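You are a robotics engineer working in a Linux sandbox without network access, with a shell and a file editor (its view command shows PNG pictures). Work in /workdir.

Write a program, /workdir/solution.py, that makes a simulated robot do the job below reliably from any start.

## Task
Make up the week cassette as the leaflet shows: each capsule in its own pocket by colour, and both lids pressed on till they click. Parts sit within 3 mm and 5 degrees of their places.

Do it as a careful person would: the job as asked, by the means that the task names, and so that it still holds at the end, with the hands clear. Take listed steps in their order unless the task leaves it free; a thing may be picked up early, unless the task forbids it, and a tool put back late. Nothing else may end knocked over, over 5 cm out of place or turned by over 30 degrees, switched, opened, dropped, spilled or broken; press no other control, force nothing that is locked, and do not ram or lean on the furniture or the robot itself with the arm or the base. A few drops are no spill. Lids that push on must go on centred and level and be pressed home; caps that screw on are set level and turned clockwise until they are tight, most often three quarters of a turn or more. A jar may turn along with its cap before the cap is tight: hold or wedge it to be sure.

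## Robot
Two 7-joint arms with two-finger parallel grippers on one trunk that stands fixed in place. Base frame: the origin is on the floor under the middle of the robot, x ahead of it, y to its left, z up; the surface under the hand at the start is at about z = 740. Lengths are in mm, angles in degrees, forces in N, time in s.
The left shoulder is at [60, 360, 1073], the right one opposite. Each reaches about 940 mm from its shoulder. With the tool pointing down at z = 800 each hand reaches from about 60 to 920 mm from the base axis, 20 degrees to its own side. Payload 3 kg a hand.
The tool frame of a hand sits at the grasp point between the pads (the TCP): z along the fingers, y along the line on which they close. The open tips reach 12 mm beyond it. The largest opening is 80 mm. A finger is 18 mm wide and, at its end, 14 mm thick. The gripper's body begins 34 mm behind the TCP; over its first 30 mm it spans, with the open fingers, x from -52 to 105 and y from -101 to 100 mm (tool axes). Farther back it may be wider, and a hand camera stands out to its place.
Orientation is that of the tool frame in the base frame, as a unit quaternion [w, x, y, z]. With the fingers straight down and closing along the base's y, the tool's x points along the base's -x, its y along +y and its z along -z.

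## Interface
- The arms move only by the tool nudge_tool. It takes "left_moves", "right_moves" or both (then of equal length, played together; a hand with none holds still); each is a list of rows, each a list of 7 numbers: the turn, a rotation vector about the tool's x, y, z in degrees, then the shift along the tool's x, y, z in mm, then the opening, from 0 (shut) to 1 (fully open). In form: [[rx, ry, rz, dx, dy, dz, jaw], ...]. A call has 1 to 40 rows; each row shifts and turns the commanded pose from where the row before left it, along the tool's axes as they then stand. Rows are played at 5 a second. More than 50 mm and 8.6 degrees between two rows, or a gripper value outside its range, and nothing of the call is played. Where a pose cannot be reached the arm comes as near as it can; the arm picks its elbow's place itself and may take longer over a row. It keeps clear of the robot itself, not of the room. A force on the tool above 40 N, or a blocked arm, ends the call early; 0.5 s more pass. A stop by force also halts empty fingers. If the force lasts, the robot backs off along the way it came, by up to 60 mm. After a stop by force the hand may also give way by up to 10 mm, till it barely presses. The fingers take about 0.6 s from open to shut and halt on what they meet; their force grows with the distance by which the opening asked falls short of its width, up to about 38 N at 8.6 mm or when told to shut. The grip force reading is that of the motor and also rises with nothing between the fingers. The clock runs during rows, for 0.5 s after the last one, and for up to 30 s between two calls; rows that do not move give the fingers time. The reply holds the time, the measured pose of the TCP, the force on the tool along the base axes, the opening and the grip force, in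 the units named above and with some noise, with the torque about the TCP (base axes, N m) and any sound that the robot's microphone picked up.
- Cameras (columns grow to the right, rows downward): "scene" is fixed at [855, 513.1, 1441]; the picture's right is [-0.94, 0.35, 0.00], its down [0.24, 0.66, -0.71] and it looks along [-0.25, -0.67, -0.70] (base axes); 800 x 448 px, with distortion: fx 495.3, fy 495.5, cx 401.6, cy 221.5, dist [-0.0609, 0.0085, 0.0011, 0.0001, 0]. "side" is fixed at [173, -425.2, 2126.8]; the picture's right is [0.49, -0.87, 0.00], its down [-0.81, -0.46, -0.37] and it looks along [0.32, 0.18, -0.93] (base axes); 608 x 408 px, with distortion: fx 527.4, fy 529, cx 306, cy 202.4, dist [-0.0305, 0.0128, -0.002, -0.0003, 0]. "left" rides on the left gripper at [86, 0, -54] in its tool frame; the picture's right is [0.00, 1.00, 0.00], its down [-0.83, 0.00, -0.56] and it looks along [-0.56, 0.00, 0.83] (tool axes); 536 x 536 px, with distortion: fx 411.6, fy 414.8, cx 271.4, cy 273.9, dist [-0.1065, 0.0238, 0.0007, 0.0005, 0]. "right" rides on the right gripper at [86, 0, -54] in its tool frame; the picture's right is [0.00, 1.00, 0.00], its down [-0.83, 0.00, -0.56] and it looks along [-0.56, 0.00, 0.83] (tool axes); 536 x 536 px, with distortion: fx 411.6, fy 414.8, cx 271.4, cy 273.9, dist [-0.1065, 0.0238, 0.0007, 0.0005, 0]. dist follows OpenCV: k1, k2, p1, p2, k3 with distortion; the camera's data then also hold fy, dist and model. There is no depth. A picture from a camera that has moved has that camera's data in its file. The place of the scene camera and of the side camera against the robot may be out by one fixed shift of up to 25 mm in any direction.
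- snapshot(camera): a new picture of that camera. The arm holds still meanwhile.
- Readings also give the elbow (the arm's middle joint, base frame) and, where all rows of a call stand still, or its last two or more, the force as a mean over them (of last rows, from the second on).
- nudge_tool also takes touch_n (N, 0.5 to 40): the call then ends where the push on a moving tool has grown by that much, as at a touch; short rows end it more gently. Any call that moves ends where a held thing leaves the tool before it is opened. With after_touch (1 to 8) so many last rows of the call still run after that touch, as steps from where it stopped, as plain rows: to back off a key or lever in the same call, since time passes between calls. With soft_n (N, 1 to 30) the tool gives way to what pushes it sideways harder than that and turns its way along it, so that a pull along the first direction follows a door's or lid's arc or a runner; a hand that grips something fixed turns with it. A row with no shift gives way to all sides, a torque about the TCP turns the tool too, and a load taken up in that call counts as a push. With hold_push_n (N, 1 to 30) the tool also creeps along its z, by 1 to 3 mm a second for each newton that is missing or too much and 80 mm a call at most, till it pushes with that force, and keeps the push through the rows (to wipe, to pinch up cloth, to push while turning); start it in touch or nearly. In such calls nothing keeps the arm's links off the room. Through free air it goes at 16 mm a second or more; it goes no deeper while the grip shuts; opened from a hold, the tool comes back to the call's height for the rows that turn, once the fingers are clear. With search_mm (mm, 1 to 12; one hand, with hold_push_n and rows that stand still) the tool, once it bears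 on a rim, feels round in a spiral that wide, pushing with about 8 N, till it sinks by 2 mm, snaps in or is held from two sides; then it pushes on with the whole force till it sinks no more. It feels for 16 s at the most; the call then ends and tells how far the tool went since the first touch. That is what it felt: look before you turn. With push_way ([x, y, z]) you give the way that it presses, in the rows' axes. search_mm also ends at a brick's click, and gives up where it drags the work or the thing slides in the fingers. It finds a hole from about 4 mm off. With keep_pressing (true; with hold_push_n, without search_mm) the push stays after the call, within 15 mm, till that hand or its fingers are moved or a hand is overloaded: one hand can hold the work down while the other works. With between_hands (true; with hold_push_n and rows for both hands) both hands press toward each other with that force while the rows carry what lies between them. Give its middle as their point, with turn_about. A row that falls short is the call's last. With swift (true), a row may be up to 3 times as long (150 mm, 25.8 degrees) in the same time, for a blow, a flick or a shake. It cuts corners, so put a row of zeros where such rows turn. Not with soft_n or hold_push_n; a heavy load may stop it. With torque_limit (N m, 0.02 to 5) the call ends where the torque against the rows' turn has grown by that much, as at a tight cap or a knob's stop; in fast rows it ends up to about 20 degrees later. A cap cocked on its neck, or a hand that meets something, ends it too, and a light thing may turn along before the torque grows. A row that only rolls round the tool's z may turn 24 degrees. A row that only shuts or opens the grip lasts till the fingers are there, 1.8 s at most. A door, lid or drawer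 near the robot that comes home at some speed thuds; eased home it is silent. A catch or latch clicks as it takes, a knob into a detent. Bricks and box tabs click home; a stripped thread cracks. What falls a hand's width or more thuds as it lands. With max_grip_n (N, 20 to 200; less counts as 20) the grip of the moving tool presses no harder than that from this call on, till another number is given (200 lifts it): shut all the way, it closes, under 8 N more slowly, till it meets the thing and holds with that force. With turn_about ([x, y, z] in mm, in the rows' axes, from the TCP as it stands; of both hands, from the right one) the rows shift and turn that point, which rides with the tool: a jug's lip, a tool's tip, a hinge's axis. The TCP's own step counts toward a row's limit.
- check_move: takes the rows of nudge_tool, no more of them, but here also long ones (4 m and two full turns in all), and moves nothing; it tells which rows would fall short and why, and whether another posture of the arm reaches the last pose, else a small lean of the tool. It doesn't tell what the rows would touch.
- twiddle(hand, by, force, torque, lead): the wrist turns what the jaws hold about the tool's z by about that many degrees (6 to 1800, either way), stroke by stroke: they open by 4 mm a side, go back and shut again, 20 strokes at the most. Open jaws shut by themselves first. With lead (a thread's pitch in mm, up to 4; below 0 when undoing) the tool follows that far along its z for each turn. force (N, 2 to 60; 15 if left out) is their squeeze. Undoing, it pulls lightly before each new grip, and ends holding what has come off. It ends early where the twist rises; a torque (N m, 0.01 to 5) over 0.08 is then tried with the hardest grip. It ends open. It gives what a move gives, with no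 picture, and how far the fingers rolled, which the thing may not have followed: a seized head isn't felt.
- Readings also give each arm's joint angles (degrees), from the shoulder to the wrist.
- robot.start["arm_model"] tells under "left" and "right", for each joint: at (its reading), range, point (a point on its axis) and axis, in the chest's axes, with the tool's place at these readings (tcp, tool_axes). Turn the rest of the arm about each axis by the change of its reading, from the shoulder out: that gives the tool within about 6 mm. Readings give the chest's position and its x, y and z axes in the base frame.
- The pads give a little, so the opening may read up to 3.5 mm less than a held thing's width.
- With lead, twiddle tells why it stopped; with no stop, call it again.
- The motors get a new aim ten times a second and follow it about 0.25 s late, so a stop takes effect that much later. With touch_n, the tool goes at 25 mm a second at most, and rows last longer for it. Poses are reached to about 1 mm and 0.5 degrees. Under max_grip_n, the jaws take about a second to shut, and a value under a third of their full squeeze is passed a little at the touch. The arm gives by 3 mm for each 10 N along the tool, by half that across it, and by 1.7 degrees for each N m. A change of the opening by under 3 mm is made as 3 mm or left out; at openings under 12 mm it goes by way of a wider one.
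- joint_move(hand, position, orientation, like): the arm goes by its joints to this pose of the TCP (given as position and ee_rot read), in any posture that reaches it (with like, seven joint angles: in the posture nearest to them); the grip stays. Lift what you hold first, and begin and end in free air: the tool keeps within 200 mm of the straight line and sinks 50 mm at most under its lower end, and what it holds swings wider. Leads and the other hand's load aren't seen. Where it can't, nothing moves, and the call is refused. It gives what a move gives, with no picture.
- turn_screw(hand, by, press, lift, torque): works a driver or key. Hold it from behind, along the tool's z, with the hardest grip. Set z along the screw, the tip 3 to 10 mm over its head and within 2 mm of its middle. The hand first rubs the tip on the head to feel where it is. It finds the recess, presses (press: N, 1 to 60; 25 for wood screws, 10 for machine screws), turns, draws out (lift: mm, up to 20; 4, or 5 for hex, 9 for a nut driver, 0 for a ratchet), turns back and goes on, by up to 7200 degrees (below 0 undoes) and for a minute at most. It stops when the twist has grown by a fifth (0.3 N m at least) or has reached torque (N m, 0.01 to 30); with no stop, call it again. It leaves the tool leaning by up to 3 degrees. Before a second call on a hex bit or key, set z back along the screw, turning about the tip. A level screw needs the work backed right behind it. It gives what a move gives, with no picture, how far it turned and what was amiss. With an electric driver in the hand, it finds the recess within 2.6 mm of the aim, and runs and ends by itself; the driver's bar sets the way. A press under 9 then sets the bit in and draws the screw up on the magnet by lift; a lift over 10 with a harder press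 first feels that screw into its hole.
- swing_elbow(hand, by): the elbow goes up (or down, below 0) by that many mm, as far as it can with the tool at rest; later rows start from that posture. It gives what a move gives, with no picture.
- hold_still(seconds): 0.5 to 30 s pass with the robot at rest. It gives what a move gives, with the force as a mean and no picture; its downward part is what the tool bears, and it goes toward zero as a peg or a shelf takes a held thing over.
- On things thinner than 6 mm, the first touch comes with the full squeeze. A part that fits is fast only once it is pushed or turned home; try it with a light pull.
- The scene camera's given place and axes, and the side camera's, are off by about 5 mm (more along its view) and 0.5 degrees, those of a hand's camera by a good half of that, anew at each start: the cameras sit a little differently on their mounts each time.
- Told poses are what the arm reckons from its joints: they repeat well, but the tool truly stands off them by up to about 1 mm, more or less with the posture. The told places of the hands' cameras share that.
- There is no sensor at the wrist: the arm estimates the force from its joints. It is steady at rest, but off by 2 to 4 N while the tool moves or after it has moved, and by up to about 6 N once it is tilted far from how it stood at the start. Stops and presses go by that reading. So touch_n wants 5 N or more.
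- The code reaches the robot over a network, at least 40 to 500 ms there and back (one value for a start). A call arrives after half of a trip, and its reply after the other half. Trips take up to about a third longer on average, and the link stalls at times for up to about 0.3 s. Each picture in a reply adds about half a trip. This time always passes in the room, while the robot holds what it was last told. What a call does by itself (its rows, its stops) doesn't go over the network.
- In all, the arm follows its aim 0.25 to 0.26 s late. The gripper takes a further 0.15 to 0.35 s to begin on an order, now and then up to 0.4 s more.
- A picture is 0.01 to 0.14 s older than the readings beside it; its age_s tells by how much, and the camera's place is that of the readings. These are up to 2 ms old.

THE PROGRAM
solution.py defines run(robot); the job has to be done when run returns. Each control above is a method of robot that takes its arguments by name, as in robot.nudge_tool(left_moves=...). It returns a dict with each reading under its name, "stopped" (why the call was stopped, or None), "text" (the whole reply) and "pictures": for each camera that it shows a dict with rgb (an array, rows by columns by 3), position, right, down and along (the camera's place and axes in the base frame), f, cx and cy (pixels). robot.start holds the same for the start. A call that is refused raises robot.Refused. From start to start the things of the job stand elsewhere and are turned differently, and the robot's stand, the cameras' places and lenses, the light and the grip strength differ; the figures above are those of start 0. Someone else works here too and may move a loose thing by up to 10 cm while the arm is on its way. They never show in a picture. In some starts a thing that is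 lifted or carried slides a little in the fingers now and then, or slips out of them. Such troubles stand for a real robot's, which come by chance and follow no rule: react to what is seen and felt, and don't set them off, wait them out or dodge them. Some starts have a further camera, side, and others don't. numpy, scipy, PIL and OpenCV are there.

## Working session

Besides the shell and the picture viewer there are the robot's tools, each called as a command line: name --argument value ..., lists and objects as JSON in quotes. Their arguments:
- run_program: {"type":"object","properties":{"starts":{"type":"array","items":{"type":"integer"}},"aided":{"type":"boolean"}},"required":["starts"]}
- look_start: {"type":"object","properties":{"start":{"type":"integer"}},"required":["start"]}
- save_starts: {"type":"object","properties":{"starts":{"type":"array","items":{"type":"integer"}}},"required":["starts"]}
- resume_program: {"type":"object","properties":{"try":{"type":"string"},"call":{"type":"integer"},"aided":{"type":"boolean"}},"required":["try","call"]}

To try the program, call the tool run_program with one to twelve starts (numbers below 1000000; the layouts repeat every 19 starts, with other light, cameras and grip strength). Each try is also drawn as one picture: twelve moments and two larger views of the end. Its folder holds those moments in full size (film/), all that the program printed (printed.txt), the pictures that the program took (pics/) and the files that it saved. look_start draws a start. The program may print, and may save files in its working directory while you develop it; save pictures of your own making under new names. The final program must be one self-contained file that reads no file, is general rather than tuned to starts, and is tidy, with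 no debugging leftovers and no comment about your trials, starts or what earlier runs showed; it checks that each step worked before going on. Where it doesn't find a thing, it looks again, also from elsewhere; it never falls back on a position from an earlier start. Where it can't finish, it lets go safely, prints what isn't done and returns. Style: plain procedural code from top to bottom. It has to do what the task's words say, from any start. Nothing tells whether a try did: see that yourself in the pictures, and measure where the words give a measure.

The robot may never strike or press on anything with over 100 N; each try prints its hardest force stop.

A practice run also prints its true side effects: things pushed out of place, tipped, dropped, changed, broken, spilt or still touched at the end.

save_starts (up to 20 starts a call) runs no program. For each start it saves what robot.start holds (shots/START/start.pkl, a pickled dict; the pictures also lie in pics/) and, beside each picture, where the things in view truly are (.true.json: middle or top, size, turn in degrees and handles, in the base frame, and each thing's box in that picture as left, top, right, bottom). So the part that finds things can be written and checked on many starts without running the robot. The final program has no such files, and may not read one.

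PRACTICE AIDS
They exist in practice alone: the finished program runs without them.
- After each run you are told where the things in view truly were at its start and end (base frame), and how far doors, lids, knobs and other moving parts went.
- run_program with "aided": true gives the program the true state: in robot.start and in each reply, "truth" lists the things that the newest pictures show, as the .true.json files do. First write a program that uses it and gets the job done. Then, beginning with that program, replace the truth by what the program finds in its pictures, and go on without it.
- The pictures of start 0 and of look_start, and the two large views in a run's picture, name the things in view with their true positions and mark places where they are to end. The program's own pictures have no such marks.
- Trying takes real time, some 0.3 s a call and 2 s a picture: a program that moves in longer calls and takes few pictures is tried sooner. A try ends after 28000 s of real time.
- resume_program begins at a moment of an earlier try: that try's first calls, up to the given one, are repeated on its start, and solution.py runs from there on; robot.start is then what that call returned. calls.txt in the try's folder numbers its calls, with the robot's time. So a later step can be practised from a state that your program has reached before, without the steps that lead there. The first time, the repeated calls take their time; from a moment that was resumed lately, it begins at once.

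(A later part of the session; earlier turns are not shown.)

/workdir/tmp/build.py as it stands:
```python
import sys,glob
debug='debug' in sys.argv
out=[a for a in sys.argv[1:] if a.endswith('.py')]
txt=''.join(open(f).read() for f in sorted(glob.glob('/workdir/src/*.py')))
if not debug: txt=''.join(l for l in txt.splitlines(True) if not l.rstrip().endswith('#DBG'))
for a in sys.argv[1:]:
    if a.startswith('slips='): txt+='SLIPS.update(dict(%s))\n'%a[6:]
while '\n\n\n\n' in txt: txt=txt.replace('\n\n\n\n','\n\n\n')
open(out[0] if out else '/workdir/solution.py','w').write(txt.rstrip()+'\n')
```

```bash
cd /workdir && grep -vE "^capsules|^parts|stopped" runs/034_start21/log.txt | cut -c1-200 | head -50; python3 tmp/build.py debug slips=strip=0.35,lid=0.3,capsule=0.04,most=2
```

```text
   #1    #2    #3    #4    #5    #6    #7    #8    #9 strip evening 0.55 on side (610.0 -424.8 782.6 y92.9 l0.2,-0.1) 0.84 mottling [] mottling [] lids 0.84(767.0 -424.2 762.7 y90.8 l0.9,8.4) 0.77(700
   #10    #11    #12 on side (610.0 -424.7 782.6 y93.0 l-0.1,-0.3) 0.72 mottling [0.06 0.38] mottling [] MISHAP
   #13    #14    #15    #16    #17    #18    #19    #20    #21 strip evening 0.83 lids 0.75(773.0 -423.9 751.4 y89.8 l0.0,4.7) 0.70(701.2 -425.5 753.0 y89.6 l-0.4,1.5)
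   #22 part (636.8 -425.2 764.0 y92.6 l-0.7,0.0) 0.89 T[638 -420 753 y-87 t0]
   #23 part (637.7 -423.7 762.1 y93.0 l0.1,0.8) 0.9 T[638 -420 753 y-87 t0]
tab [-0.49  0.   -0.01]
grasp (0.2 0.0 -0.6 y-0.1 l-0.1,0.0)
MISHAP
   #24    #25    #26    #27    #28    #29    #30    #31    #32 strip evening 0.9 lids 0.81(769.6 -423.4 758.3 y90.5 l1.0,7.8) 0.74(702.7 -424.3 755.0 y90.2 l0.0,14.5)
   #33 part (641.5 -422.1 759.0 y92.6 l1.3,-0.5) 0.97 T[641 -421 753 y-88 t0]
   #34 part (640.6 -424.4 761.9 y92.2 l0.1,1.0) 0.9 T[641 -421 753 y-88 t0]
tab [-0.49  0.01 -0.02]
settle 0.85 0.29
grasp (0.3 -0.2 -0.2 y-0.2 l0.1,-0.0)
   #35 held (-0.3 -0.0 -4.3 y-180.0 l0.0,0.0) 0.95 (0.2 -0.1 -4.0 y-179.9 l-0.9,-0.2) 0.99
   #36 held (-0.3 -0.0 -4.3 y-180.0 l0.0,0.0) 0.94 (0.2 -0.1 -4.0 y-179.8 l-0.9,-0.2) 0.99
cassette (682.0 -155.8 754.2 y-64.8 l-0.1,0.1) 0.93 0.25 pol 1.0 first 1.91 T[681 -156 747 y-66 t0]
settle 0.65 0.22
lowered (0.7 0.3 5.8 y-0.1 l0.0,0.0) [0.8, -0.3, -0.9] 
lowered (1.9 0.7 5.5 y-0.2 l0.0,0.0) [0.8, -1.7, -1.6] 
lowered (-1.4 0.4 6.1 y-0.1 l0.0,0.2) [1.2, 0.7, -1.2] 
lowered (-0.0 1.1 -0.0 y-0.0 l-0.0,-0.1) [1.3, -0.9, 1.1] 
   #37 cassette (680.9 -156.7 754.1 y-65.1 l0.2,0.0) 0.9 0.92 pol 0.99 first 1.88 T[681 -156 747 y-65 t0]
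sits (-0.0 -0.4 0.1 y0.3 l-0.0,-0.0) 0.95
=== strip True
```

```bash
cd /workdir && grep -B3 -A1 "^MISHAP" runs/034_start21/log.txt | cut -c1-200; tail -2 solution.py
```

```text
tab [-0.49  0.   -0.01]
grasp (0.2 0.0 -0.6 y-0.1 l-0.1,0.0)
stopped right in row 3 (right hand): the held thing left the tool; the commanded pose is now the measured one (637.5 -424.2 791.3 y93.0 l0.1,0.7)
MISHAP
   #24    #25    #26    #27    #28    #29    #30    #31    #32 strip evening 0.9 lids 0.81(769.6 -423.4 758.3 y90.5 l1.0,7.8) 0.74(702.7 -424.3 755.0 y90.2 l0.0,14.5)
    return ' '.join('JOLT %s:%d>%d' % (k, old[k], v) for k, v in out.items() if k in old and abs(v - old[k]) > 1)  #DBG
SLIPS.update(dict(strip=0.35,lid=0.3,capsule=0.04,most=2))
```

run_program --starts '[69,70,71,72,73,74,75,76]' --aided true

```text
start 69: the program ran to its end; ended at 927 s after 505 calls; force stops 0; side effects: none; picture: runs/035_start69/film.png
truly, at the start (base frame, mm): week cassette middle [621.0, -258.0, 747.0], turned 14.0 degrees; morning strip middle [568.0, -591.0, 753.0], turned -85.0 degrees; moringa capsule middle [589.0, 35.0, 749.0], turned -91.0 degrees; beetroot capsule middle [695.0, 50.0, 749.0], turned 7.0 degrees; moringa capsule middle [430.0, -50.0, 745.0], turned 39.0 degrees; beetroot capsule middle [701.0, -29.0, 749.0], turned 100.0 degrees; moringa capsule middle [481.0, -76.0, 745.0], turned -134.0 degrees; calcium capsule middle [766.0, 65.0, 749.0], turned 129.0 degrees; calcium capsule middle [766.0, -27.0, 749.0], turned 167.0 degrees; evening strip middle [636.0, -584.0, 753.0], turned -85.0 degrees; black seed capsule middle [668.0, 140.0, 749.0], turned -55.0 degrees; calcium capsule middle [725.0, 141.0, 749.0], turned -105.0 degrees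; black seed capsule middle [617.0, 48.0, 749.0], turned 92.0 degrees; beetroot capsule middle [695.0, 100.0, 749.0], turned -7.0 degrees; black seed capsule middle [641.0, 12.0, 749.0], turned -167.0 degrees; moringa capsule middle [552.0, 95.0, 749.0], turned -38.0 degrees
truly, at the end (base frame, mm): week cassette middle [618.0, -259.0, 747.0], turned 13.0 degrees; morning strip middle [608.0, -230.0, 755.0], turned 13.0 degrees; moringa capsule middle [633.0, -226.0, 758.0], turned -77.0 degrees; beetroot capsule middle [611.0, -229.0, 758.0], turned 103.0 degrees; moringa capsule middle [591.0, -236.0, 758.0], turned 104.0 degrees; beetroot capsule middle [569.0, -240.0, 758.0], turned 103.0 degrees; moringa capsule middle [547.0, -244.0, 758.0], turned -77.0 degrees; calcium capsule middle [677.0, -216.0, 758.0], turned 102.0 degrees; calcium capsule middle [655.0, -219.0, 758.0], turned -77.0 degrees; evening strip middle [621.0, -290.0, 755.0], turned 13.0 degrees; black seed capsule middle [689.0, -273.0, 758.0], turned -77.0 degrees; calcium capsule middle [581.0, -300.0, 758.0], turned -77.0 degrees; black seed capsule middle [560.0, -303.0, 758.0], turned 102.0 degrees; beetroot capsule middle [626.0, -289.0, 758.0], turned 103.0 degrees; black seed capsule middle [647.0, -285.0, 758.0], turned -77.0 degrees; moringa capsule middle [668.0, -280.0, 758.0], turned -77.0 degrees
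The cassette is made up and both lids have clicked.

start 70: the program ran to its end; ended at 1655 s after 765 calls; force stops 0; side effects: none; picture: runs/035_start70/film.png
truly, at the start (base frame, mm): week cassette middle [608.0, -149.0, 747.0], turned -30.0 degrees; morning strip middle [548.0, -434.0, 753.0], turned -95.0 degrees; moringa capsule middle [472.0, 144.0, 745.0], turned -20.0 degrees; beetroot capsule middle [695.0, 150.0, 749.0], turned 7.0 degrees; moringa capsule middle [575.0, 100.0, 749.0], turned 0.0 degrees; beetroot capsule middle [715.0, 69.0, 749.0], turned -138.0 degrees; moringa capsule middle [579.0, 8.0, 749.0], turned 164.0 degrees; calcium capsule middle [755.0, 150.0, 749.0], turned -7.0 degrees; calcium capsule middle [766.0, 29.0, 749.0], turned -90.0 degrees; evening strip middle [616.0, -440.0, 753.0], turned -95.0 degrees; black seed capsule middle [611.0, 234.0, 749.0], turned 34.0 degrees; calcium capsule middle [755.0, 200.0, 749.0], turned 0.0 degrees; black seed capsule middle [635.0, 150.0, 749.0], turned -7.0 degrees; beetroot capsule middle [669.0, 185.0, 749.0], turned -28.0 degrees; black seed capsule middle [614.0, 112.0, 749.0], turned -175.0 degrees; moringa capsule middle [506.0, 214.0, 745.0], turned 125.0 degrees
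truly, at the end (base frame, mm): week cassette middle [609.0, -147.0, 747.0], turned -30.0 degrees; morning strip middle [620.0, -118.0, 755.0], turned -29.0 degrees; moringa capsule middle [566.0, -89.0, 758.0], turned -120.0 degrees; beetroot capsule middle [595.0, -172.0, 758.0], turned -120.0 degrees; moringa capsule middle [606.0, -110.0, 758.0], turned 61.0 degrees; beetroot capsule middle [624.0, -122.0, 758.0], turned -120.0 degrees; moringa capsule middle [634.0, -194.0, 758.0], turned 60.0 degrees; calcium capsule middle [663.0, -141.0, 758.0], turned -119.0 degrees; calcium capsule middle [558.0, -151.0, 758.0], turned -120.0 degrees; evening strip middle [592.0, -171.0, 755.0], turned -30.0 degrees; black seed capsule middle [616.0, -183.0, 758.0], turned 60.0 degrees; calcium capsule middle [681.0, -152.0, 758.0], turned -120.0 degrees; black seed capsule middle [538.0, -141.0, 758.0], turned -121.0 degrees; beetroot capsule middle [585.0, -97.0, 758.0], turned -119.0 degrees; black seed capsule middle [575.0, -161.0, 758.0], turned 60.0 degrees; moringa capsule middle [643.0, -130.0, 758.0], turned 61.0 degrees
The cassette is made up and both lids have clicked.

start 71: the program ran to its end; ended at 2002 s after 932 calls; force stops 0; side effects: none; picture: runs/035_start71/film.png
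truly, at the start (base frame, mm): week cassette middle [753.0, -87.0, 747.0], turned 148.0 degrees; morning strip middle [457.0, -398.0, 749.0], turned -69.0 degrees; moringa capsule middle [531.0, 186.0, 745.0], turned -78.0 degrees; beetroot capsule middle [745.0, 200.0, 749.0], turned 7.0 degrees; moringa capsule middle [494.0, 78.0, 745.0], turned -130.0 degrees; beetroot capsule middle [783.0, 116.0, 749.0], turned -143.0 degrees; moringa capsule middle [625.0, 100.0, 749.0], turned 0.0 degrees; calcium capsule middle [825.0, 214.0, 749.0], turned 91.0 degrees; calcium capsule middle [805.0, 150.0, 749.0], turned 7.0 degrees; evening strip middle [689.0, -384.0, 753.0], turned -93.0 degrees; black seed capsule middle [690.0, 230.0, 749.0], turned -6.0 degrees; calcium capsule middle [805.0, 250.0, 749.0], turned 0.0 degrees; black seed capsule middle [685.0, 200.0, 749.0], turned -7.0 degrees; beetroot capsule middle [763.0, 289.0, 749.0], turned -23.0 degrees; black seed capsule middle [665.0, 167.0, 749.0], turned 98.0 degrees; moringa capsule middle [536.0, 252.0, 745.0], turned -117.0 degrees
truly, at the end (base frame, mm): week cassette middle [755.0, -88.0, 747.0], turned 148.0 degrees; morning strip middle [742.0, -116.0, 755.0], turned 148.0 degrees; moringa capsule middle [794.0, -149.0, 758.0], turned -122.0 degrees; beetroot capsule middle [776.0, -139.0, 758.0], turned -123.0 degrees; moringa capsule middle [756.0, -126.0, 758.0], turned -122.0 degrees; beetroot capsule middle [739.0, -115.0, 758.0], turned 58.0 degrees; moringa capsule middle [719.0, -102.0, 758.0], turned 58.0 degrees; calcium capsule middle [809.0, -87.0, 758.0], turned 58.0 degrees; calcium capsule middle [683.0, -79.0, 758.0], turned -125.0 degrees; evening strip middle [775.0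, -65.0, 755.0], turned 148.0 degrees; black seed capsule middle [753.0, -53.0, 758.0], turned -122.0 degrees; calcium capsule middle [702.0, -91.0, 758.0], turned -122.0 degrees; black seed capsule middle [716.0, -26.0, 758.0], turned -121.0 degrees; beetroot capsule middle [771.0, -64.0, 758.0], turned -123.0 degrees; black seed capsule middle [790.0, -76.0, 758.0], turned 60.0 degrees; moringa capsule middle [735.0, -40.0, 758.0], turned -122.0 degrees
The cassette is made up and both lids have clicked.

start 72: the program ran to its end; ended at 1449 s after 726 calls; force stops 0; side effects: none; picture: runs/035_start72/film.png
truly, at the start (base frame, mm): week cassette middle [695.0, -74.0, 747.0], turned -34.0 degrees; morning strip middle [598.0, -330.0, 753.0], turned -97.0 degrees; moringa capsule middle [607.0, 222.0, 749.0], turned -126.0 degrees; beetroot capsule middle [760.0, 219.0, 749.0], turned 6.0 degrees; moringa capsule middle [604.0, 137.0, 749.0], turned -30.0 degrees; beetroot capsule middle [759.0, 169.0, 749.0], turned 6.0 degrees; moringa capsule middle [551.0, 101.0, 745.0], turned 127.0 degrees; calcium capsule middle [820.0, 218.0, 749.0], turned -8.0 degrees; calcium capsule middle [811.0, 141.0, 749.0], turned -100.0 degrees; evening strip middle [666.0, -339.0, 753.0], turned -97.0 degrees; black seed capsule middle [701.0, 270.0, 749.0], turned -8.0 degrees; calcium capsule middle [831.0, 257.0, 749.0], turned 36.0 degrees; black seed capsule middle [700.0, 220.0, 749.0], turned -8.0 degrees; beetroot capsule middle [754.0, 246.0, 749.0], turned -168.0 degrees; black seed capsule middle [699.0, 170.0, 749.0], turned -8.0 degrees; moringa capsule middle [553.0, 235.0, 745.0], turned -63.0 degrees
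truly, at the end (base frame, mm): week cassette middle [696.0, -73.0, 747.0], turned -34.0 degrees; morning strip middle [710.0, -47.0, 755.0], turned -34.0 degrees; moringa capsule middle [719.0, -122.0, 758.0], turned 56.0 degrees; beetroot capsule middle [713.0, -50.0, 758.0], turned -124.0 degrees; moringa capsule middle [733.0, -60.0, 758.0], turned -124.0 degrees; beetroot capsule middle [676.0, -25.0, 758.0], turned -122.0 degrees; moringa capsule middle [659.0, -12.0, 758.0], turned 56.0 degrees; calcium capsule middle [644.0, -74.0, 758.0], turned -123.0 degrees; calcium capsule middle [768.0, -84.0, 758.0], turned -125.0 degrees; evening strip middle [677.0, -96.0, 755.0], turned -34.0 degrees; black seed capsule middle [625.0, -60.0, 758.0], turned -124.0 degrees; calcium capsule middle [749.0, -73.0, 758.0], turned -123.0 degrees; black seed capsule middle [661.0, -87.0, 758.0], turned -124.0 degrees; beetroot capsule middle [680.0, -99.0, 758.0], turned 55.0 degrees; black seed capsule middle [699.0, -112.0, 758.0], turned -123.0 degrees; moringa capsule middle [696.0, -36.0, 758.0], turned -124.0 degrees
The cassette is made up and both lids have clicked.

start 73: the program ran to its end; ended at 1387 s after 770 calls; force stops 0; side effects: none; picture: runs/035_start73/film.png
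truly, at the start (base frame, mm): week cassette middle [643.0, -121.0, 747.0], turned 83.0 degrees; morning strip middle [438.0, -298.0, 749.0], turned 115.0 degrees; moringa capsule middle [552.0, 220.0, 749.0], turned 80.0 degrees; beetroot capsule middle [690.0, 182.0, 749.0], turned -74.0 degrees; moringa capsule middle [470.0, 65.0, 745.0], turned 30.0 degrees; beetroot capsule middle [712.0, 129.0, 749.0], turned -33.0 degrees; moringa capsule middle [509.0, 65.0, 745.0], turned 91.0 degrees; calcium capsule middle [766.0, 191.0, 749.0], turned -9.0 degrees; calcium capsule middle [766.0, 108.0, 749.0], turned 68.0 degrees; evening strip middle [631.0, -371.0, 753.0], turned -90.0 degrees; black seed capsule middle [648.0, 245.0, 749.0], turned -9.0 degrees; calcium capsule middle [759.0, 258.0, 749.0], turned 154.0 degrees; black seed capsule middle [646.0, 195.0, 749.0], turned -9.0 degrees; beetroot capsule middle [687.0, 232.0, 749.0], turned -22.0 degrees; black seed capsule middle [644.0, 145.0, 749.0], turned -9.0 degrees; moringa capsule middle [466.0, 166.0, 745.0], turned -49.0 degrees
truly, at the end (base frame, mm): week cassette middle [641.0, -122.0, 747.0], turned 82.0 degrees; morning strip middle [611.0, -122.0, 755.0], turned 82.0 degrees; moringa capsule middle [613.0, -96.0, 758.0], turned 172.0 degrees; beetroot capsule middle [604.0, -162.0, 758.0], turned -8.0 degrees; beetroot capsule middle [611.0, -118.0, 758.0], turned -7.0 degrees; moringa capsule middle [676.0, -83.0, 758.0], turned 173.0 degrees; calcium capsule middle [619.0, -53.0, 758.0], turned -7.0 degrees; calcium capsule middle [664.0, -170.0, 758.0], turned -8.0 degrees; evening strip middle [670.0, -130.0, 755.0], turned 82.0 degrees; black seed capsule middle [668.0, -149.0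, 758.0], turned -7.0 degrees; calcium capsule middle [617.0, -74.0, 758.0], turned 171.0 degrees; black seed capsule middle [674.0, -105.0, 758.0], turned -8.0 degrees; beetroot capsule middle [672.0, -126.0, 758.0], turned -8.0 degrees; black seed capsule middle [679.0, -60.0, 758.0], turned -8.0 degrees; moringa capsule middle [603.0, -183.0, 758.0], turned 173.0 degrees; black seed capsule middle [663.0, -191.0, 758.0], turned 172.0 degrees
The cassette is made up and both lids have clicked.

start 74: the program ran to its end; ended at 2246 s after 1089 calls; force stops 0; side effects: none; picture: runs/035_start74/film.png
truly, at the start (base frame, mm): week cassette middle [708.0, -140.0, 747.0], turned -179.0 degrees; morning strip middle [510.0, -499.0, 749.0], turned 101.0 degrees; moringa capsule middle [603.0, 177.0, 749.0], turned 97.0 degrees; beetroot capsule middle [742.0, 165.0, 749.0], turned 4.0 degrees; moringa capsule middle [476.0, 78.0, 745.0], turned -145.0 degrees; beetroot capsule middle [739.0, 134.0, 749.0], turned 9.0 degrees; moringa capsule middle [595.0, 48.0, 749.0], turned -55.0 degrees; calcium capsule middle [802.0, 162.0, 749.0], turned -10.0 degrees; calcium capsule middle [799.0, 112.0, 749.0], turned 4.0 degrees; evening strip middle [692.0, -415.0, 753.0], turned -93.0 degrees; black seed capsule middle [665.0, 260.0, 749.0], turned 18.0 degrees; calcium capsule middle [804.0, 212.0, 749.0], turned -3.0 degrees; black seed capsule middle [682.0, 167.0, 749.0], turned -10.0 degrees; beetroot capsule middle [722.0, 235.0, 749.0], turned -58.0 degrees; black seed capsule middle [679.0, 117.0, 749.0], turned -10.0 degrees; moringa capsule middle [565.0, 268.0, 746.0], turned -145.0 degrees
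truly, at the end (base frame, mm): week cassette middle [790.0, -132.0, 747.0], turned -179.0 degrees; morning strip middle [795.0, -162.0, 755.0], turned -179.0 degrees; moringa capsule middle [858.0, -161.0, 758.0], turned 91.0 degrees; beetroot capsule middle [792.0, -162.0, 758.0], turned -89.0 degrees; moringa capsule middle [814.0, -162.0, 758.0], turned -88.0 degrees; beetroot capsule middle [790.0, -100.0, 758.0], turned -88.0 degrees; moringa capsule middle [769.0, -162.0, 758.0], turned -89.0 degrees; calcium capsule middle [725.0, -164.0, 758.0], turned -89.0 degrees; calcium capsule middle [833.0, -100.0, 758.0], turned -84.0 degrees; evening strip middle [793.0, -102.0, 755.0], turned -179.0 degrees; black seed capsule middle [723.0, -103.0, 758.0], turned -90.0 degrees; calcium capsule middle [746.0, -162.0, 758.0], turned -89.0 degrees; black seed capsule middle [768.0, -101.0, 758.0], turned -89.0 degrees; beetroot capsule middle [836.0, -161.0, 758.0], turned -90.0 degrees; black seed capsule middle [811.0, -101.0, 758.0], turned -88.0 degrees; moringa capsule middle [746.0, -101.0, 758.0], turned 91.0 degrees
The cassette is made up and both lids have clicked.

start 75: the program ran to its end; ended at 2099 s after 1202 calls; force stops 0; side effects: none; picture: runs/035_start75/film.png
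truly, at the start (base frame, mm): week cassette middle [652.0, -243.0, 747.0], turned 148.0 degrees; morning strip middle [488.0, -477.0, 749.0], turned 94.0 degrees; moringa capsule middle [520.0, 116.0, 745.0], turned 81.0 degrees; beetroot capsule middle [750.0, 76.0, 749.0], turned 78.0 degrees; moringa capsule middle [625.0, 50.0, 749.0], turned 0.0 degrees; beetroot capsule middle [756.0, 26.0, 749.0], turned -158.0 degrees; moringa capsule middle [537.0, 7.0, 745.0], turned -146.0 degrees; calcium capsule middle [805.0, 100.0, 749.0], turned -7.0 degrees; calcium capsule middle [812.0, 19.0, 749.0], turned -55.0 degrees; evening strip middle [681.0, -508.0, 753.0], turned -89.0 degrees; black seed capsule middle [685.0, 150.0, 749.0], turned -7.0 degrees; calcium capsule middle [822.0, 159.0, 749.0], turned -176.0 degrees; black seed capsule middle [685.0, 100.0, 749.0], turned -7.0 degrees; beetroot capsule middle [722.0, 156.0, 749.0], turned -76.0 degrees; black seed capsule middle [667.0, 31.0, 749.0], turned -165.0 degrees; moringa capsule middle [652.0, 133.0, 749.0], turned 99.0 degrees
truly, at the end (base frame, mm): week cassette middle [651.0, -242.0, 747.0], turned 149.0 degrees; morning strip middle [638.0, -270.0, 755.0], turned 149.0 degrees; moringa capsule middle [691.0, -302.0, 758.0], turned 59.0 degrees; beetroot capsule middle [634.0, -268.0, 758.0], turned 58.0 degrees; moringa capsule middle [616.0, -256.0, 758.0], turned 59.0 degrees; beetroot capsule middle [672.0, -291.0, 758.0], turned -122.0 degrees; moringa capsule middle [653.0, -280.0, 758.0], turned -121.0 degrees; calcium capsule middle [578.0, -234.0, 758.0], turned -122.0 degrees; calcium capsule middle [704.0, -239.0, 758.0], turned -121.0 degrees; evening strip middle [670.0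, -219.0, 755.0], turned 149.0 degrees; black seed capsule middle [611.0, -181.0, 758.0], turned -121.0 degrees; calcium capsule middle [598.0, -245.0, 758.0], turned 59.0 degrees; black seed capsule middle [648.0, -205.0, 758.0], turned 60.0 degrees; beetroot capsule middle [665.0, -218.0, 758.0], turned -121.0 degrees; black seed capsule middle [722.0, -252.0, 758.0], turned -121.0 degrees; moringa capsule middle [628.0, -194.0, 758.0], turned 60.0 degrees
The cassette is made up and both lids have clicked.

start 76: the program ran to its end; ended at 1444 s after 830 calls; force stops 0; side effects: none; picture: runs/035_start76/film.png
truly, at the start (base frame, mm): week cassette middle [663.0, -188.0, 747.0], turned -128.0 degrees; morning strip middle [565.0, -492.0, 753.0], turned -83.0 degrees; moringa capsule middle [553.0, 101.0, 749.0], turned 134.0 degrees; beetroot capsule middle [709.0, 102.0, 749.0], turned 7.0 degrees; moringa capsule middle [426.0, -62.0, 745.0], turned 52.0 degrees; beetroot capsule middle [709.0, 36.0, 749.0], turned 118.0 degrees; moringa capsule middle [516.0, -32.0, 745.0], turned -88.0 degrees; calcium capsule middle [769.0, 102.0, 749.0], turned -7.0 degrees; calcium capsule middle [762.0, 9.0, 749.0], turned 123.0 degrees; evening strip middle [633.0, -484.0, 753.0], turned -83.0 degrees; black seed capsule middle [628.0, 186.0, 749.0], turned 77.0 degrees; calcium capsule middle [746.0, 199.0, 749.0], turned 0.0 degrees; black seed capsule middle [649.0, 103.0, 749.0], turned -7.0 degrees; beetroot capsule middle [710.0, 152.0, 749.0], turned -7.0 degrees; black seed capsule middle [652.0, 35.0, 749.0], turned 5.0 degrees; moringa capsule middle [584.0, 172.0, 749.0], turned 109.0 degrees
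truly, at the end (base frame, mm): week cassette middle [666.0, -185.0, 747.0], turned -128.0 degrees; morning strip middle [692.0, -200.0, 755.0], turned -128.0 degrees; moringa capsule middle [616.0, -201.0, 758.0], turned 142.0 degrees; beetroot capsule middle [690.0, -205.0, 758.0], turned 141.0 degrees; moringa capsule middle [702.0, -186.0, 758.0], turned 142.0 degrees; beetroot capsule middle [718.0, -169.0, 758.0], turned 142.0 degrees; moringa capsule middle [676.0, -219.0, 758.0], turned -37.0 degrees; calcium capsule middle [649.0, -256.0, 758.0], turned -38.0 degrees; calcium capsule middle [663.0, -238.0, 758.0], turned 143.0 degrees; evening strip middle [645.0, -163.0, 755.0], turned -128.0 degrees; black seed capsule middle [603.0, -220.0, 758.0], turned 142.0 degrees; calcium capsule middle [669.0, -132.0, 758.0], turned -38.0 degrees; black seed capsule middle [630.0, -183.0, 758.0], turned -38.0 degrees; beetroot capsule middle [643.0, -165.0, 758.0], turned -38.0 degrees; black seed capsule middle [685.0, -115.0, 758.0], turned 143.0 degrees; moringa capsule middle [730.0, -152.0, 758.0], turned 142.0 degrees
The cassette is made up and both lids have clicked.
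```

```bash
cd /workdir && python3 tmp/ev.py runs/035_start* | cut -c1-220; for d in runs/035_start*; do echo "== $d: $(sed -n '/=== lids/,$p' $d/log.txt | grep -E 'lowered|pressed|JOLT|SET|MISHAP|FAKE|stroke' | sed -E 's/ y-?[0-9.]+ l[-0-9.,]+\) \[[^]]*\]/)/; s/lowered //; s/\[.*, ([0-9.]+)\]/F\1/; s/(FAKE|SET|stroke).*/\1/' | tr '\n' '|' | cut -c1-520)"; done; grep -E "40 N|limit|blocked" runs/035*/log.txt | cut -c1-200
```

```text
035_start69 13 capsules, worst 2.1 mm 1 deg  ; mishaps 0 strokes 1 snaps 2 real slips 0 fake 0
035_start70 13 capsules, worst 3.1 mm 1 deg CAPSULE black seed capsule evening4 [2.1 2.3] z758 skew 0 ; mishaps 5 strokes 5 snaps 2 real slips 2 fake 3
035_start71 13 capsules, worst 2.3 mm 3 deg  ; mishaps 6 strokes 3 snaps 2 real slips 1 fake 4
035_start72 13 capsules, worst 3.3 mm 2 deg CAPSULE moringa capsule evening5 [2.5 2.2] z758 skew 0 ; mishaps 4 strokes 2 snaps 2 real slips 0 fake 4
035_start73 13 capsules, worst 1.6 mm 1 deg  ; mishaps 4 strokes 3 snaps 2 real slips 0 fake 3
035_start74 13 capsules, worst 2.1 mm 5 deg CAPSULE calcium capsule evening1 [ 0.4 -1.2] z758 skew 5 ; mishaps 8 strokes 4 snaps 2 real slips 1 fake 6
035_start75 13 capsules, worst 2.2 mm 1 deg  ; mishaps 9 strokes 5 snaps 2 real slips 0 fake 4
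035_start76 13 capsules, worst 2.1 mm 1 deg  ; mishaps 4 strokes 5 snaps 2 real slips 0 fake 4
== runs/035_start69: (-0.2 -0.0 1.5) |(-0.2 -0.1 1.5) JOLT M4:2>0|(-0.0 -0.3 3.5) |(0.1 0.4 1.5) |pressed 9.5 1.8 F21.3 |(0.5 -0.6 1.3) |pressed 9.5 1.4 F21.0 |
== runs/035_start70: (-0.6 -0.1 1.1) |pressed 13.3 1.5 F25.3 |(0.3 -0.4 0.5) |pressed 13.3 2.1 F27.2 |
== runs/035_start71: FAKE|SET|MISHAP|SET|FAKE|SET|MISHAP|MISHAP|SET|(-0.7 -0.4 0.7) |pressed 17.1 4.1 F23.9 |(-0.1 -0.8 0.3) |pressed 11.4 1.0 F18.9 |
== runs/035_start72: (1.0 -0.2 4.0) |(-0.2 -0.2 0.8) |pressed 9.5 1.4 F17.2 |FAKE|SET|MISHAP|  stroke|FAKE|SET|MISHAP|strip under lid (0.4 0.3 0.2 y0.1 l0.0,-0.0) 0.8 JOLT E1:3>1|(0.2 -0.4 4.5) |(-0.2 -0.5 1.2) |pressed 11.4 1.6 F18.7 |
== runs/035_start73: FAKE|SET|MISHAP|SET|(0.4 -0.4 -0.1) |pressed 17.1 3.3 F31.8 |FAKE|SET|MISHAP|MISHAP|SET|(0.0 -0.7 0.3) |pressed 19.0 4.7 F33.1 |
== runs/035_start74: FAKE|SET|MISHAP|SET|FAKE|SET|SET|SET|SET|SET|(-0.0 0.0 1.2) |pressed 9.5 1.4 F17.9 |MISHAP|MISHAP|  stroke|strip under lid (-0.2 0.3 -0.2 y-0.1 l0.0,-0.0) 0.83 JOLT E2:4>1|(0.0 0.1 0.5) |pressed 19.0 4.0 F28.3 |
== runs/035_start75: MISHAP|MISHAP|MISHAP|  stroke|FAKE|SET|MISHAP|MISHAP|MISHAP|FAKE|SET|MISHAP|SET|(0.1 0.0 0.4) |pressed 15.2 4.4 F25.1 |(-0.2 -0.3 -0.2) |pressed 9.5 1.4 F20.4 |
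== runs/035_start76: FAKE|SET|MISHAP|  stroke|SET|  stroke|(0.5 -0.2 0.6) |pressed 7.6 1.3 F12.2 |FAKE|SET|MISHAP|(0.6 -0.7 0.9) |pressed 5.7 1.3 F9.7 |
```

```bash
cd /workdir && grep -nE "^===|MISHAP|FAKE|cassette again|off goal|SET|CONTORT|left the" runs/035_start74/log.txt | cut -c1-150 | head -70; grep -n "T\[79[0-9] -13" runs/035_start74/log.txt | head -1 | cut -c1-200
```

```text
10:=== strip morning 118.0
15:CONTORTED [51.1, 8.9, -69.9, 134.2, 12.4, 43.8, -27.4]
19:stopped right in row 13 (right hand): the held thing left the tool; the commanded pose is now the measured one (583.5 -242.1 793.7 y0.5 l0.1,0.0)
20:off goal right (653.8 -172.2 792.5 y1.4 l-0.0,-0.1) (583.5 -242.1 793.7 y0.5 l0.1,0.0) [-2.0, 27.8, 13.1, 128.7, -14.3, 24.8, 22.3]
21:MISHAP
29:FAKE SLIP strip (585.0 -206.7 791.5 y1.4 l-0.1,-0.2) 0.0
30:off goal right (653.7 -172.4 791.6 y1.3 l-0.0,-0.1) (585.0 -206.7 791.5 y1.4 l-0.1,-0.2) [8.2, 28.5, 7.3, 126.8, -8.6, 24.9, 21.0]
31:MISHAP
40:FAKE SLIP strip (779.4 -163.0 791.4 y0.5 l-0.0,0.5) 0.0
41:MISHAP
56:=== strip evening 522.0
68:=== pocket morning 0 566.5
74:off goal right (855.4 -196.8 804.8 y-88.5 l0.0,0.0) (846.5 -196.4 810.5 y-88.4 l-0.2,-0.0) [16.9, 76.3, -14.7, 34.2, 15.1, 70.6, 96.6]
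78:off goal right (853.9 -196.5 803.9 y-89.3 l0.0,0.0) (845.0 -196.7 808.8 y-89.2 l-0.2,-0.0) [17.4, 75.0, -14.9, 37.0, 15.2, 69.3, 97.2]
82:off goal right (854.1 -196.3 804.0 y-89.3 l0.0,0.0) (845.1 -195.8 809.9 y-89.2 l-0.2,-0.0) [16.8, 74.8, -13.1, 37.0, 13.5, 69.2, 97.7]
85:=== pocket morning 1 631.7
89:FAKE SLIP capsule (620.3 110.2 770.8 y-20.1 l-0.1,0.0) 0.0
90:MISHAP
120:=== pocket morning 2 778.3
129:=== pocket morning 3 817.4
136:FAKE SLIP capsule (628.0 99.9 795.0 y160.1 l-0.1,0.0) 0.0
137:MISHAP
167:=== pocket morning 4 1000.8
176:=== pocket morning 5 1034.5
188:=== pocket morning 6 1106.7
200:=== pocket evening 0 1181.1
206:off goal right (855.0 -137.3 804.9 y-88.0 l0.0,0.0) (852.1 -126.9 810.4 y-32.6 l2.1,-5.9) [22.9, 82.8, -25.8, 25.4, 27.5, 68.3, 44.1]
210:off goal right (855.2 -136.5 804.2 y-88.6 l0.0,0.0) (850.4 -128.7 811.5 y-39.6 l1.7,-5.4) [21.3, 83.6, -21.5, 22.7, 22.6, 69.8, 52.2]
213:=== pocket evening 1 1217.9
226:=== pocket evening 2 1290.2
235:=== pocket evening 3 1324.1
247:=== pocket evening 4 1395.5
260:=== pocket evening 5 1471.2
261:CONTORTED [27.8, 3.9, -46.1, 134.5, 3.8, 43.1, -21.1]
277:=== pocket evening 6 1530.5
314:=== lids 1637.2
320:FAKE SLIP lid (711.0 -164.4 806.6 y1.3 l0.2,-0.1) 0.0
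321:off goal right (735.1 -164.3 806.1 y1.1 l-0.0,0.2) (711.0 -164.4 806.6 y1.3 l0.2,-0.1) [16.8, 43.1, -0.2, 95.7, 0.4, 41.2, 15.1]
322:SET ASIDE (590.0 -120.0 747.5 y0.0 l0.0,0.0)
323:MISHAP
330:SET ASIDE (590.0 -120.0 747.5 y0.0 l0.0,0.0)
331:FAKE SLIP lid (590.4 -119.6 760.5 y-0.3 l-0.0,-0.5) 11.5
336:SET ASIDE (590.0 -120.0 747.5 y0.0 l0.0,0.0)
341:SET ASIDE (590.0 -120.0 747.5 y0.0 l0.0,0.0)
346:SET ASIDE (590.0 -120.0 747.5 y0.0 l0.0,0.0)
351:SET ASIDE (590.0 -120.0 747.5 y0.0 l0.0,0.0)
357:SET ASIDE (590.0 -120.0 747.5 y0.0 l0.0,0.0)
374:MISHAP
378:MISHAP
382:off goal right (839.3 -136.9 804.3 y-88.8 l-0.0,0.1) (832.9 -137.2 812.4 y-87.9 l0.2,0.3) [20.0, 80.5, -15.2, 26.0, 15.8, 74.7, 101.0]
400:   #233    #234    #235 cassette again (790.9 -133.0 754.6 y-179.0 l0.0,-0.0)
389:   #227 cassette (769.2 -133.0 754.7 y-179.1 l-0.0,-0.1) 0.88 0.74 pol 0.87 first 1.76 T[790 -132 747 y-179 t0]
```

```bash
cd /workdir && sed -n '358,420p' runs/035_start74/log.txt | grep -vE "^capsules|^stopped" | cut -c1-165; grep -n "pocket evening 1 " -A1 runs/035_start74/log.txt | grep -E "white|skew" | cut -c1-120; sed -n '1,12p;16,18p' runs/035_start74/log.txt | cut -c1-140
```

```text
   #202 part (588.6 -120.5 748.9 y-0.4 l0.8,-0.6) 1.03 T[792 -102 755 y-179 t0]
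   #203 part (588.2 -120.2 747.9 y-0.4 l0.1,-0.3) 1.04 T[792 -102 755 y-179 t0]
settle 0.64 0.14
grasp (0.5 0.3 0.4 y-0.1 l0.1,0.1)
   #204 held (-0.5 0.0 -15.3 y0.0 l0.0,-0.1) 0.86 (-0.3 0.0 -15.3 y-0.0 l0.3,-0.5) 0.84
   #205 held (-0.5 0.0 -15.3 y0.0 l0.0,-0.1) 0.96 (-0.2 0.0 -15.9 y-0.0 l0.4,0.5) 0.97
   #206 held (-0.5 0.0 -15.3 y0.0 l0.0,-0.1) 0.95 (-0.3 -0.0 -15.3 y-0.1 l-0.1,0.1) 0.96
cassette (789.4 -133.2 754.6 y-179.0 l-0.0,-0.1) 0.91 0.63 pol 0.85 first 1.75 T[789 -133 747 y-179 t0]
strip under lid (-0.1 0.0 -0.1 y0.0 l0.0,0.0) 0.9 
lowered (-0.0 0.0 1.2 y-0.1 l0.1,0.2) [-0.2, 0.0, 3.0] 
heard snap
pressed 9.5 1.4 [-8.5, -2.3, 17.9] 
eased 1.4 [-0.6, 0.0, 4.5] 
opened 
MISHAP
   #207    #208    #209    #210    #211    #212    #213    #214    #215 lids
parts (773.2 -133.5 754.9 y-178.9 l-0.1,-0.1) mat (711.5 140.1 748.4 y177.2 l0.0,-0.0)
MISHAP
   #216    #217    #218    #219    #220    #221    #222    #223    #224 lids 0.95(834.1 -427.0 749.7 y85.2 l-2.0,1.1) 0.90(789.9 -163.1 765.7 y0.8 l0.3,-1.2)
parts (773.1 -133.3 754.4 y-178.8 l-0.0,0.1) mat (711.1 140.7 748.4 y177.2 l-0.0,-0.0) (834.1 -427.0 749.7 y85.2 l-2.0,1.1)
off goal right (839.3 -136.9 804.3 y-88.8 l-0.0,0.1) (832.9 -137.2 812.4 y-87.9 l0.2,0.3) [20.0, 80.5, -15.2, 26.0, 15.8, 74.7, 101.0]
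   #225 cassette (767.4 -132.8 754.4 y-178.8 l-0.2,0.2) 0.85 0.63 pol 0.9 first 0.4 T[789 -132 747 y-179 t0]
  skew 0.5 (-0.1 0.0 -6.0 y0.0 l-0.0,0.0) R[0.5 0.2 z758 yaw 5]
   #226 cassette (768.4 -133.3 754.6 y-178.9 l0.1,-0.0) 0.91 0.74 pol 0.88 first 1.79 T[789 -132 747 y-179 t0]
  skew 3.0 (-1.1 0.1 -6.0 y-0.0 l0.0,0.0) R[-0.4 -0.8 z758 yaw 4]
settle 0.38 0.36
  stroke right (0.3 0.4 -0.9 y0.1 l-0.2,-0.3) -0.9 [0.7, 0.6, 3.7] -> 0.1 [-3.3, 0.1, 5.9]
   #227 cassette (769.2 -133.0 754.7 y-179.1 l-0.0,-0.1) 0.88 0.74 pol 0.87 first 1.76 T[790 -132 747 y-179 t0]
  skew 0.0 (-0.6 -0.1 -6.0 y0.0 l-0.0,0.0) R[-0.3 -0.8 z758 yaw 1]
   #228 cassette (769.2 -133.3 754.7 y-179.0 l0.0,-0.1) 0.89 0.51 pol 0.99 first 1.87 T[790 -132 747 y-179 t0]
  skew 0.5 (-1.4 0.0 -6.0 y0.0 l-0.0,0.0) R[-1.9 -0.6 z758 yaw 1]
   #229 cassette (769.0 -133.3 754.8 y-179.0 l-0.0,-0.1) 0.87 0.52 pol 0.87 first 1.74 T[790 -132 747 y-179 t0]
  skew 0.0 (0.9 0.1 -6.0 y0.0 l0.0,0.0) R[0.7 -0.5 z758 yaw 1]
   #230 cassette (769.1 -133.4 754.7 y-179.0 l0.0,-0.1) 0.75 0.52 pol 0.79 first 1.54 T[790 -132 747 y-179 t0]
  skew 0.5 (-1.2 0.6 -6.0 y0.0 l-0.0,0.0) R[-1.8 0.4 z758 yaw 0]
   #231 cassette (769.0 -133.8 754.9 y-178.9 l0.1,-0.1) 0.72 0.45 pol 0.75 first 1.47 T[790 -132 747 y-179 t0]
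  skew 0.0 (0.2 -0.2 -6.0 y0.0 l-0.0,0.0) R[-0.7 -0.4 z758 yaw 0]
   #232 cassette (769.2 -133.2 754.2 y-179.0 l0.0,-0.1) 0.64 0.4 pol 0.58 first 1.22 T[790 -132 747 y-179 t0]
   #233    #234    #235 cassette again (790.9 -133.0 754.6 y-179.0 l0.0,-0.0)
   #236 cassette (791.0 -133.5 755.3 y-178.9 l0.1,0.1) 0.86 0.39 pol 0.94 first 1.8 T[790 -132 747 y-179 t0]
  skew 0.5 (0.3 -0.0 -6.0 y-0.0 l-0.0,0.0) R[-0.8 -0.4 z758 yaw 0]
   #237 part (834.1 -422.8 748.1 y87.0 l0.9,-1.4) 1.08 T[795 -162 755 y-179 t0]
   #238 part (832.5 -426.8 751.9 y86.7 l0.2,-0.3) 0.99 T[795 -162 755 y-179 t0]
grasp (-0.3 -0.0 0.3 y-0.0 l0.1,-0.1)
   #239 held (0.2 0.0 -15.2 y0.0 l0.0,0.1) 0.93 (0.7 -0.2 -15.1 y-0.3 l0.2,0.1) 0.95
   #240 held (0.2 0.0 -15.2 y0.0 l0.0,0.1) 0.93 (0.1 0.1 -15.2 y-0.5 l0.3,1.0) 0.86
   #241 held (0.2 0.0 -15.2 y0.0 l0.0,0.1) 0.94 (0.0 -0.2 -15.4 y-0.2 l0.1,-0.4) 0.97
cassette (790.3 -133.0 755.0 y-178.9 l0.2,0.0) 0.84 0.65 pol 0.68 first 1.52 T[790 -132 747 y-179 t0]
strip under lid (-0.2 0.3 -0.2 y-0.1 l0.0,-0.0) 0.83 JOLT E2:4>1
lowered (0.0 0.1 0.5 y0.2 l-0.1,-0.1) [-0.1, 0.9, 2.9] 
heard snap
pressed 19.0 4.0 [-8.1, -1.0, 28.3] 
eased 3.9 [1.4, 2.1, 5.0] 
opened 
   #242 final lid morning (-1.1 -1.3 0.3 y-0.2 l-0.6,-0.1) 0.83
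   #243 final lid evening (-0.3 -1.3 1.4 y-0.1 l-0.2,0.4) 0.86
214-   #138    #139 capsule left white (799.8 111.6 749.6 y4.5 l0.3,-4.2) 1.0 T[799 112 749 y4 t0] 
224:  pocket evening 1 [ 0.01  0.   -0.03] 0.29 white R[-0.2 -0.9 z758 yaw 6]
225-  skew 1.0 (-0.5 0.0 -6.0 y0.0 l0.0,-0.0) R[-0.2 -0.9 z758 yaw 6]
307:  pocket evening 1 [ 0.    0.   -0.05] 0.3 white R[-0.5 -0.6 z758 yaw 5]
mount left [ 0.18  1.94 -1.11] 1.0
   #1    #2    #3 mount right [-2.5  -0.67  6.58] 0.9965277777777778
   #4    #5    #6    #7    #8    #9    #10    #11 leaflet [ 891.18 -132.44] {'morning': ['green', 'red', 'green', 'red', 'green', 'white', '
strip morning 0.85 strip evening 0.76 lids 0.76(765.0 -420.9 747.6 y86.9 l0.2,-0.4)
parts (708.0 -141.0 754.2 y-178.6 l0.0,-0.1) mat (711.2 140.2 748.3 y177.2 l-0.0,-0.0) m(509.3 -495.9 759.1 y100.6 l-0.1,0.1) e(691.1 -420.2
capsules bla[666 260] gre[566 267] gre[604 177] gre[596  47] bla[680 117] red[723 234] bla[683 167] bla[694  80] gre[476  78] red[740 133] r
   #12    #13    #14    #15    #16    #17    #18    #19    #20 strip morning 0.92 strip evening 0.91 lids 0.93(833.1 -427.3 751.0 y86.2 l-0.
parts (707.7 -140.9 754.3 y-178.6 l-0.0,-0.1) mat (710.9 140.8 748.5 y177.3 l-0.0,-0.0) m(509.1 -495.5 757.5 y100.6 l0.3,-0.5) e(691.0 -419.
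capsules gre[604 177] gre[595  48] gre[566 268] bla[666 260] bla[683 167] bla[694  79] bla[680 117] gre[476  78] red[723 235] red[743 164] r
=== strip morning 118.0
   #21 part (509.2 -496.9 760.9 y100.3 l-0.6,-0.3) 0.91 T[510 -499 749 y101 t0]
   #22 part (509.8 -495.1 758.7 y100.5 l0.2,0.4) 0.97 T[510 -499 749 y101 t0]
now [-19.0, 2.9, 0.5, 134.6, 0.2, 42.6, -18.5] None
   #24 part (508.9 -495.3 758.2 y100.5 l-0.2,1.1) 0.86 T[510 -499 749 y101 t0]
grasp (0.4 0.4 0.8 y-0.3 l0.0,0.0)
```

```bash
cd /workdir && sed -n '/=== lids/,$p' runs/035_start75/log.txt | grep -vE "^capsules|^stopped|^parts|skew|cassette \(" | cut -c1-235 | head -50; grep -m1 "lids " runs/035_start75/log.txt | cut -c1-250
```

```text
=== lids 1013.6
   #118 part (811.2 -513.3 775.8 y92.1 l1.9,10.0) 0.31 T[637 -270 755 y149 t0]
MISHAP
   #119    #120    #121    #122    #123    #124    #125    #126    #127 lids 0.82(822.8 -510.1 751.5 y92.0 l1.2,0.5) 0.83(752.0 -510.9 755.7 y91.6 l0.4,9.7)
   #142 part (752.4 -507.5 749.0 y91.4 l1.1,-0.5) 1.15 T[637 -270 755 y149 t0]
   #143 part (752.4 -507.5 749.0 y91.4 l1.0,-0.5) 0.72 T[637 -270 755 y149 t0]
settle 0.74 0.17
grasp (-0.1 -0.0 0.3 y-0.0 l0.2,0.1)
width 0.0
MISHAP
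   #144    #145    #146    #147    #148    #149    #150    #151    #152 lids 0.88(811.8 -510.6 768.9 y90.5 l-0.7,8.0) 0.79(695.9 -490.5 754.4 y89.6 l0.9,1.5)
   #167 part (815.4 -507.5 764.5 y93.4 l7.0,12.4) 0.52 T[637 -270 755 y149 t0]
MISHAP
   #168    #169    #170    #171    #172    #173    #174    #175    #176 lids 0.68(825.1 -507.7 748.4 y91.7 l0.9,-0.5) 0.83(695.5 -491.4 754.3 y89.7 l0.5,1.9) 0.49(625.0 -314.9 772.9 y148.2 l-5.2,2.6)
settle 0.36 0.52
  stroke right (0.4 -0.2 -0.8 y-0.1 l-0.2,0.4) -0.7 [-1.3, 0.0, 1.1] -> -0.5 [-8.9, 1.5, 4.7]
   #192 part (696.0 -490.1 752.3 y89.1 l0.1,1.5) 1.04 T[638 -270 755 y149 t0]
   #193 part (695.6 -490.1 752.6 y89.2 l0.2,-0.7) 1.06 T[638 -270 755 y149 t0]
grasp (0.0 -0.3 0.6 y-0.2 l0.2,-0.1)
FAKE SLIP lid (695.4 -491.6 804.7 y89.4 l0.3,-0.7) 0.0
SET ASIDE (480.0 -120.0 747.5 y0.0 l0.0,0.0)
MISHAP
   #194    #195    #196    #197    #198    #199    #200    #201    #202 lids 0.64(811.1 -510.4 769.3 y93.4 l2.5,7.2) 0.81(695.9 -490.9 753.4 y88.9 l0.0,1.5)
   #217 part (813.0 -508.4 767.8 y-86.7 l3.3,15.1) 0.44 T[638 -270 755 y149 t0]
MISHAP
   #218    #219    #220    #221    #222    #223    #224    #225    #226 lids 0.67(810.3 -510.4 771.1 y90.9 l-0.2,8.8) 0.87(695.2 -490.5 754.4 y89.4 l0.8,1.6)
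   #241 part (814.2 -507.1 764.3 y94.5 l5.6,14.7) 0.52 T[638 -270 755 y149 t0]
MISHAP
   #242    #243    #244    #245    #246    #247    #248    #249    #250 lids 0.46(815.2 -509.1 763.6 y90.8 l-0.5,6.1) 0.80(695.1 -491.4 754.1 y89.4 l0.5,1.6)
   #265 part (822.9 -503.4 747.6 y91.3 l0.8,-1.1) 1.06 T[638 -270 755 y149 t0]
   #266 part (821.3 -508.7 752.6 y91.0 l0.3,0.6) 1.01 T[638 -270 755 y149 t0]
settle 0.42 0.41
grasp (0.1 -0.1 -0.3 y-0.3 l-0.2,-0.2)
   #267 held (1.1 0.0 -14.6 y0.0 l0.0,0.2) 0.96 (0.9 -0.3 -14.4 y0.0 l-0.1,0.4) 0.96
   #268 held (1.1 0.0 -14.6 y0.0 l0.0,0.2) 0.98 (0.7 0.1 -15.4 y-0.6 l0.1,-2.6) 0.89
FAKE SLIP lid (624.9 -262.7 806.3 y-32.0 l0.0,0.1) 0.0
SET ASIDE (480.0 -120.0 747.5 y0.0 l0.0,0.0)
MISHAP
CONTORTED [36.0, 4.4, -54.5, 135.1, 5.4, 42.3, -22.4]
now [-18.8, 2.9, 0.4, 134.5, 0.1, 42.9, -18.4] None
   #269    #270    #271    #272    #273    #274    #275    #276    #277 lids 0.88(611.4 -252.1 768.8 y150.4 l5.5,0.6) 0.84(696.5 -490.7 751.3 y89.0 l0.2,6.4)
   #278 part (610.5 -252.8 770.1 y-30.3 l2.0,-1.5) 0.89 T[638 -269 755 y149 t0]
   #279 part (612.1 -253.7 769.2 y-31.2 l-1.3,-2.0) 0.94 T[638 -269 755 y149 t0]
grasp (0.0 0.4 0.1 y-0.1 l0.2,-0.1)
SET ASIDE (480.0 -120.0 747.5 y0.0 l0.0,0.0)
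   #294 part (479.5 -121.3 749.0 y0.0 l1.5,0.0) 1.01 T[670 -219 755 y149 t0]
   #295 part (480.2 -121.1 748.3 y-0.0 l0.8,-0.1) 1.01 T[670 -219 755 y149 t0]
grasp (0.0 0.1 0.7 y0.1 l0.2,0.1)
   #296 held (1.3 0.0 -15.6 y0.0 l0.0,-0.1) 0.89 (1.3 -0.3 -15.4 y-0.1 l-0.1,-0.3) 0.91
   #297 held (1.3 0.0 -15.6 y0.0 l0.0,-0.1) 0.96 (1.1 0.5 -16.4 y-0.5 l0.2,-2.8) 0.89
strip morning 0.86 strip evening 0.71 lids 0.87(806.9 -512.2 775.2 y91.1 l-0.2,8.5) 0.73(746.7 -511.3 765.6 y88.1 l-5.3,20.2)
```

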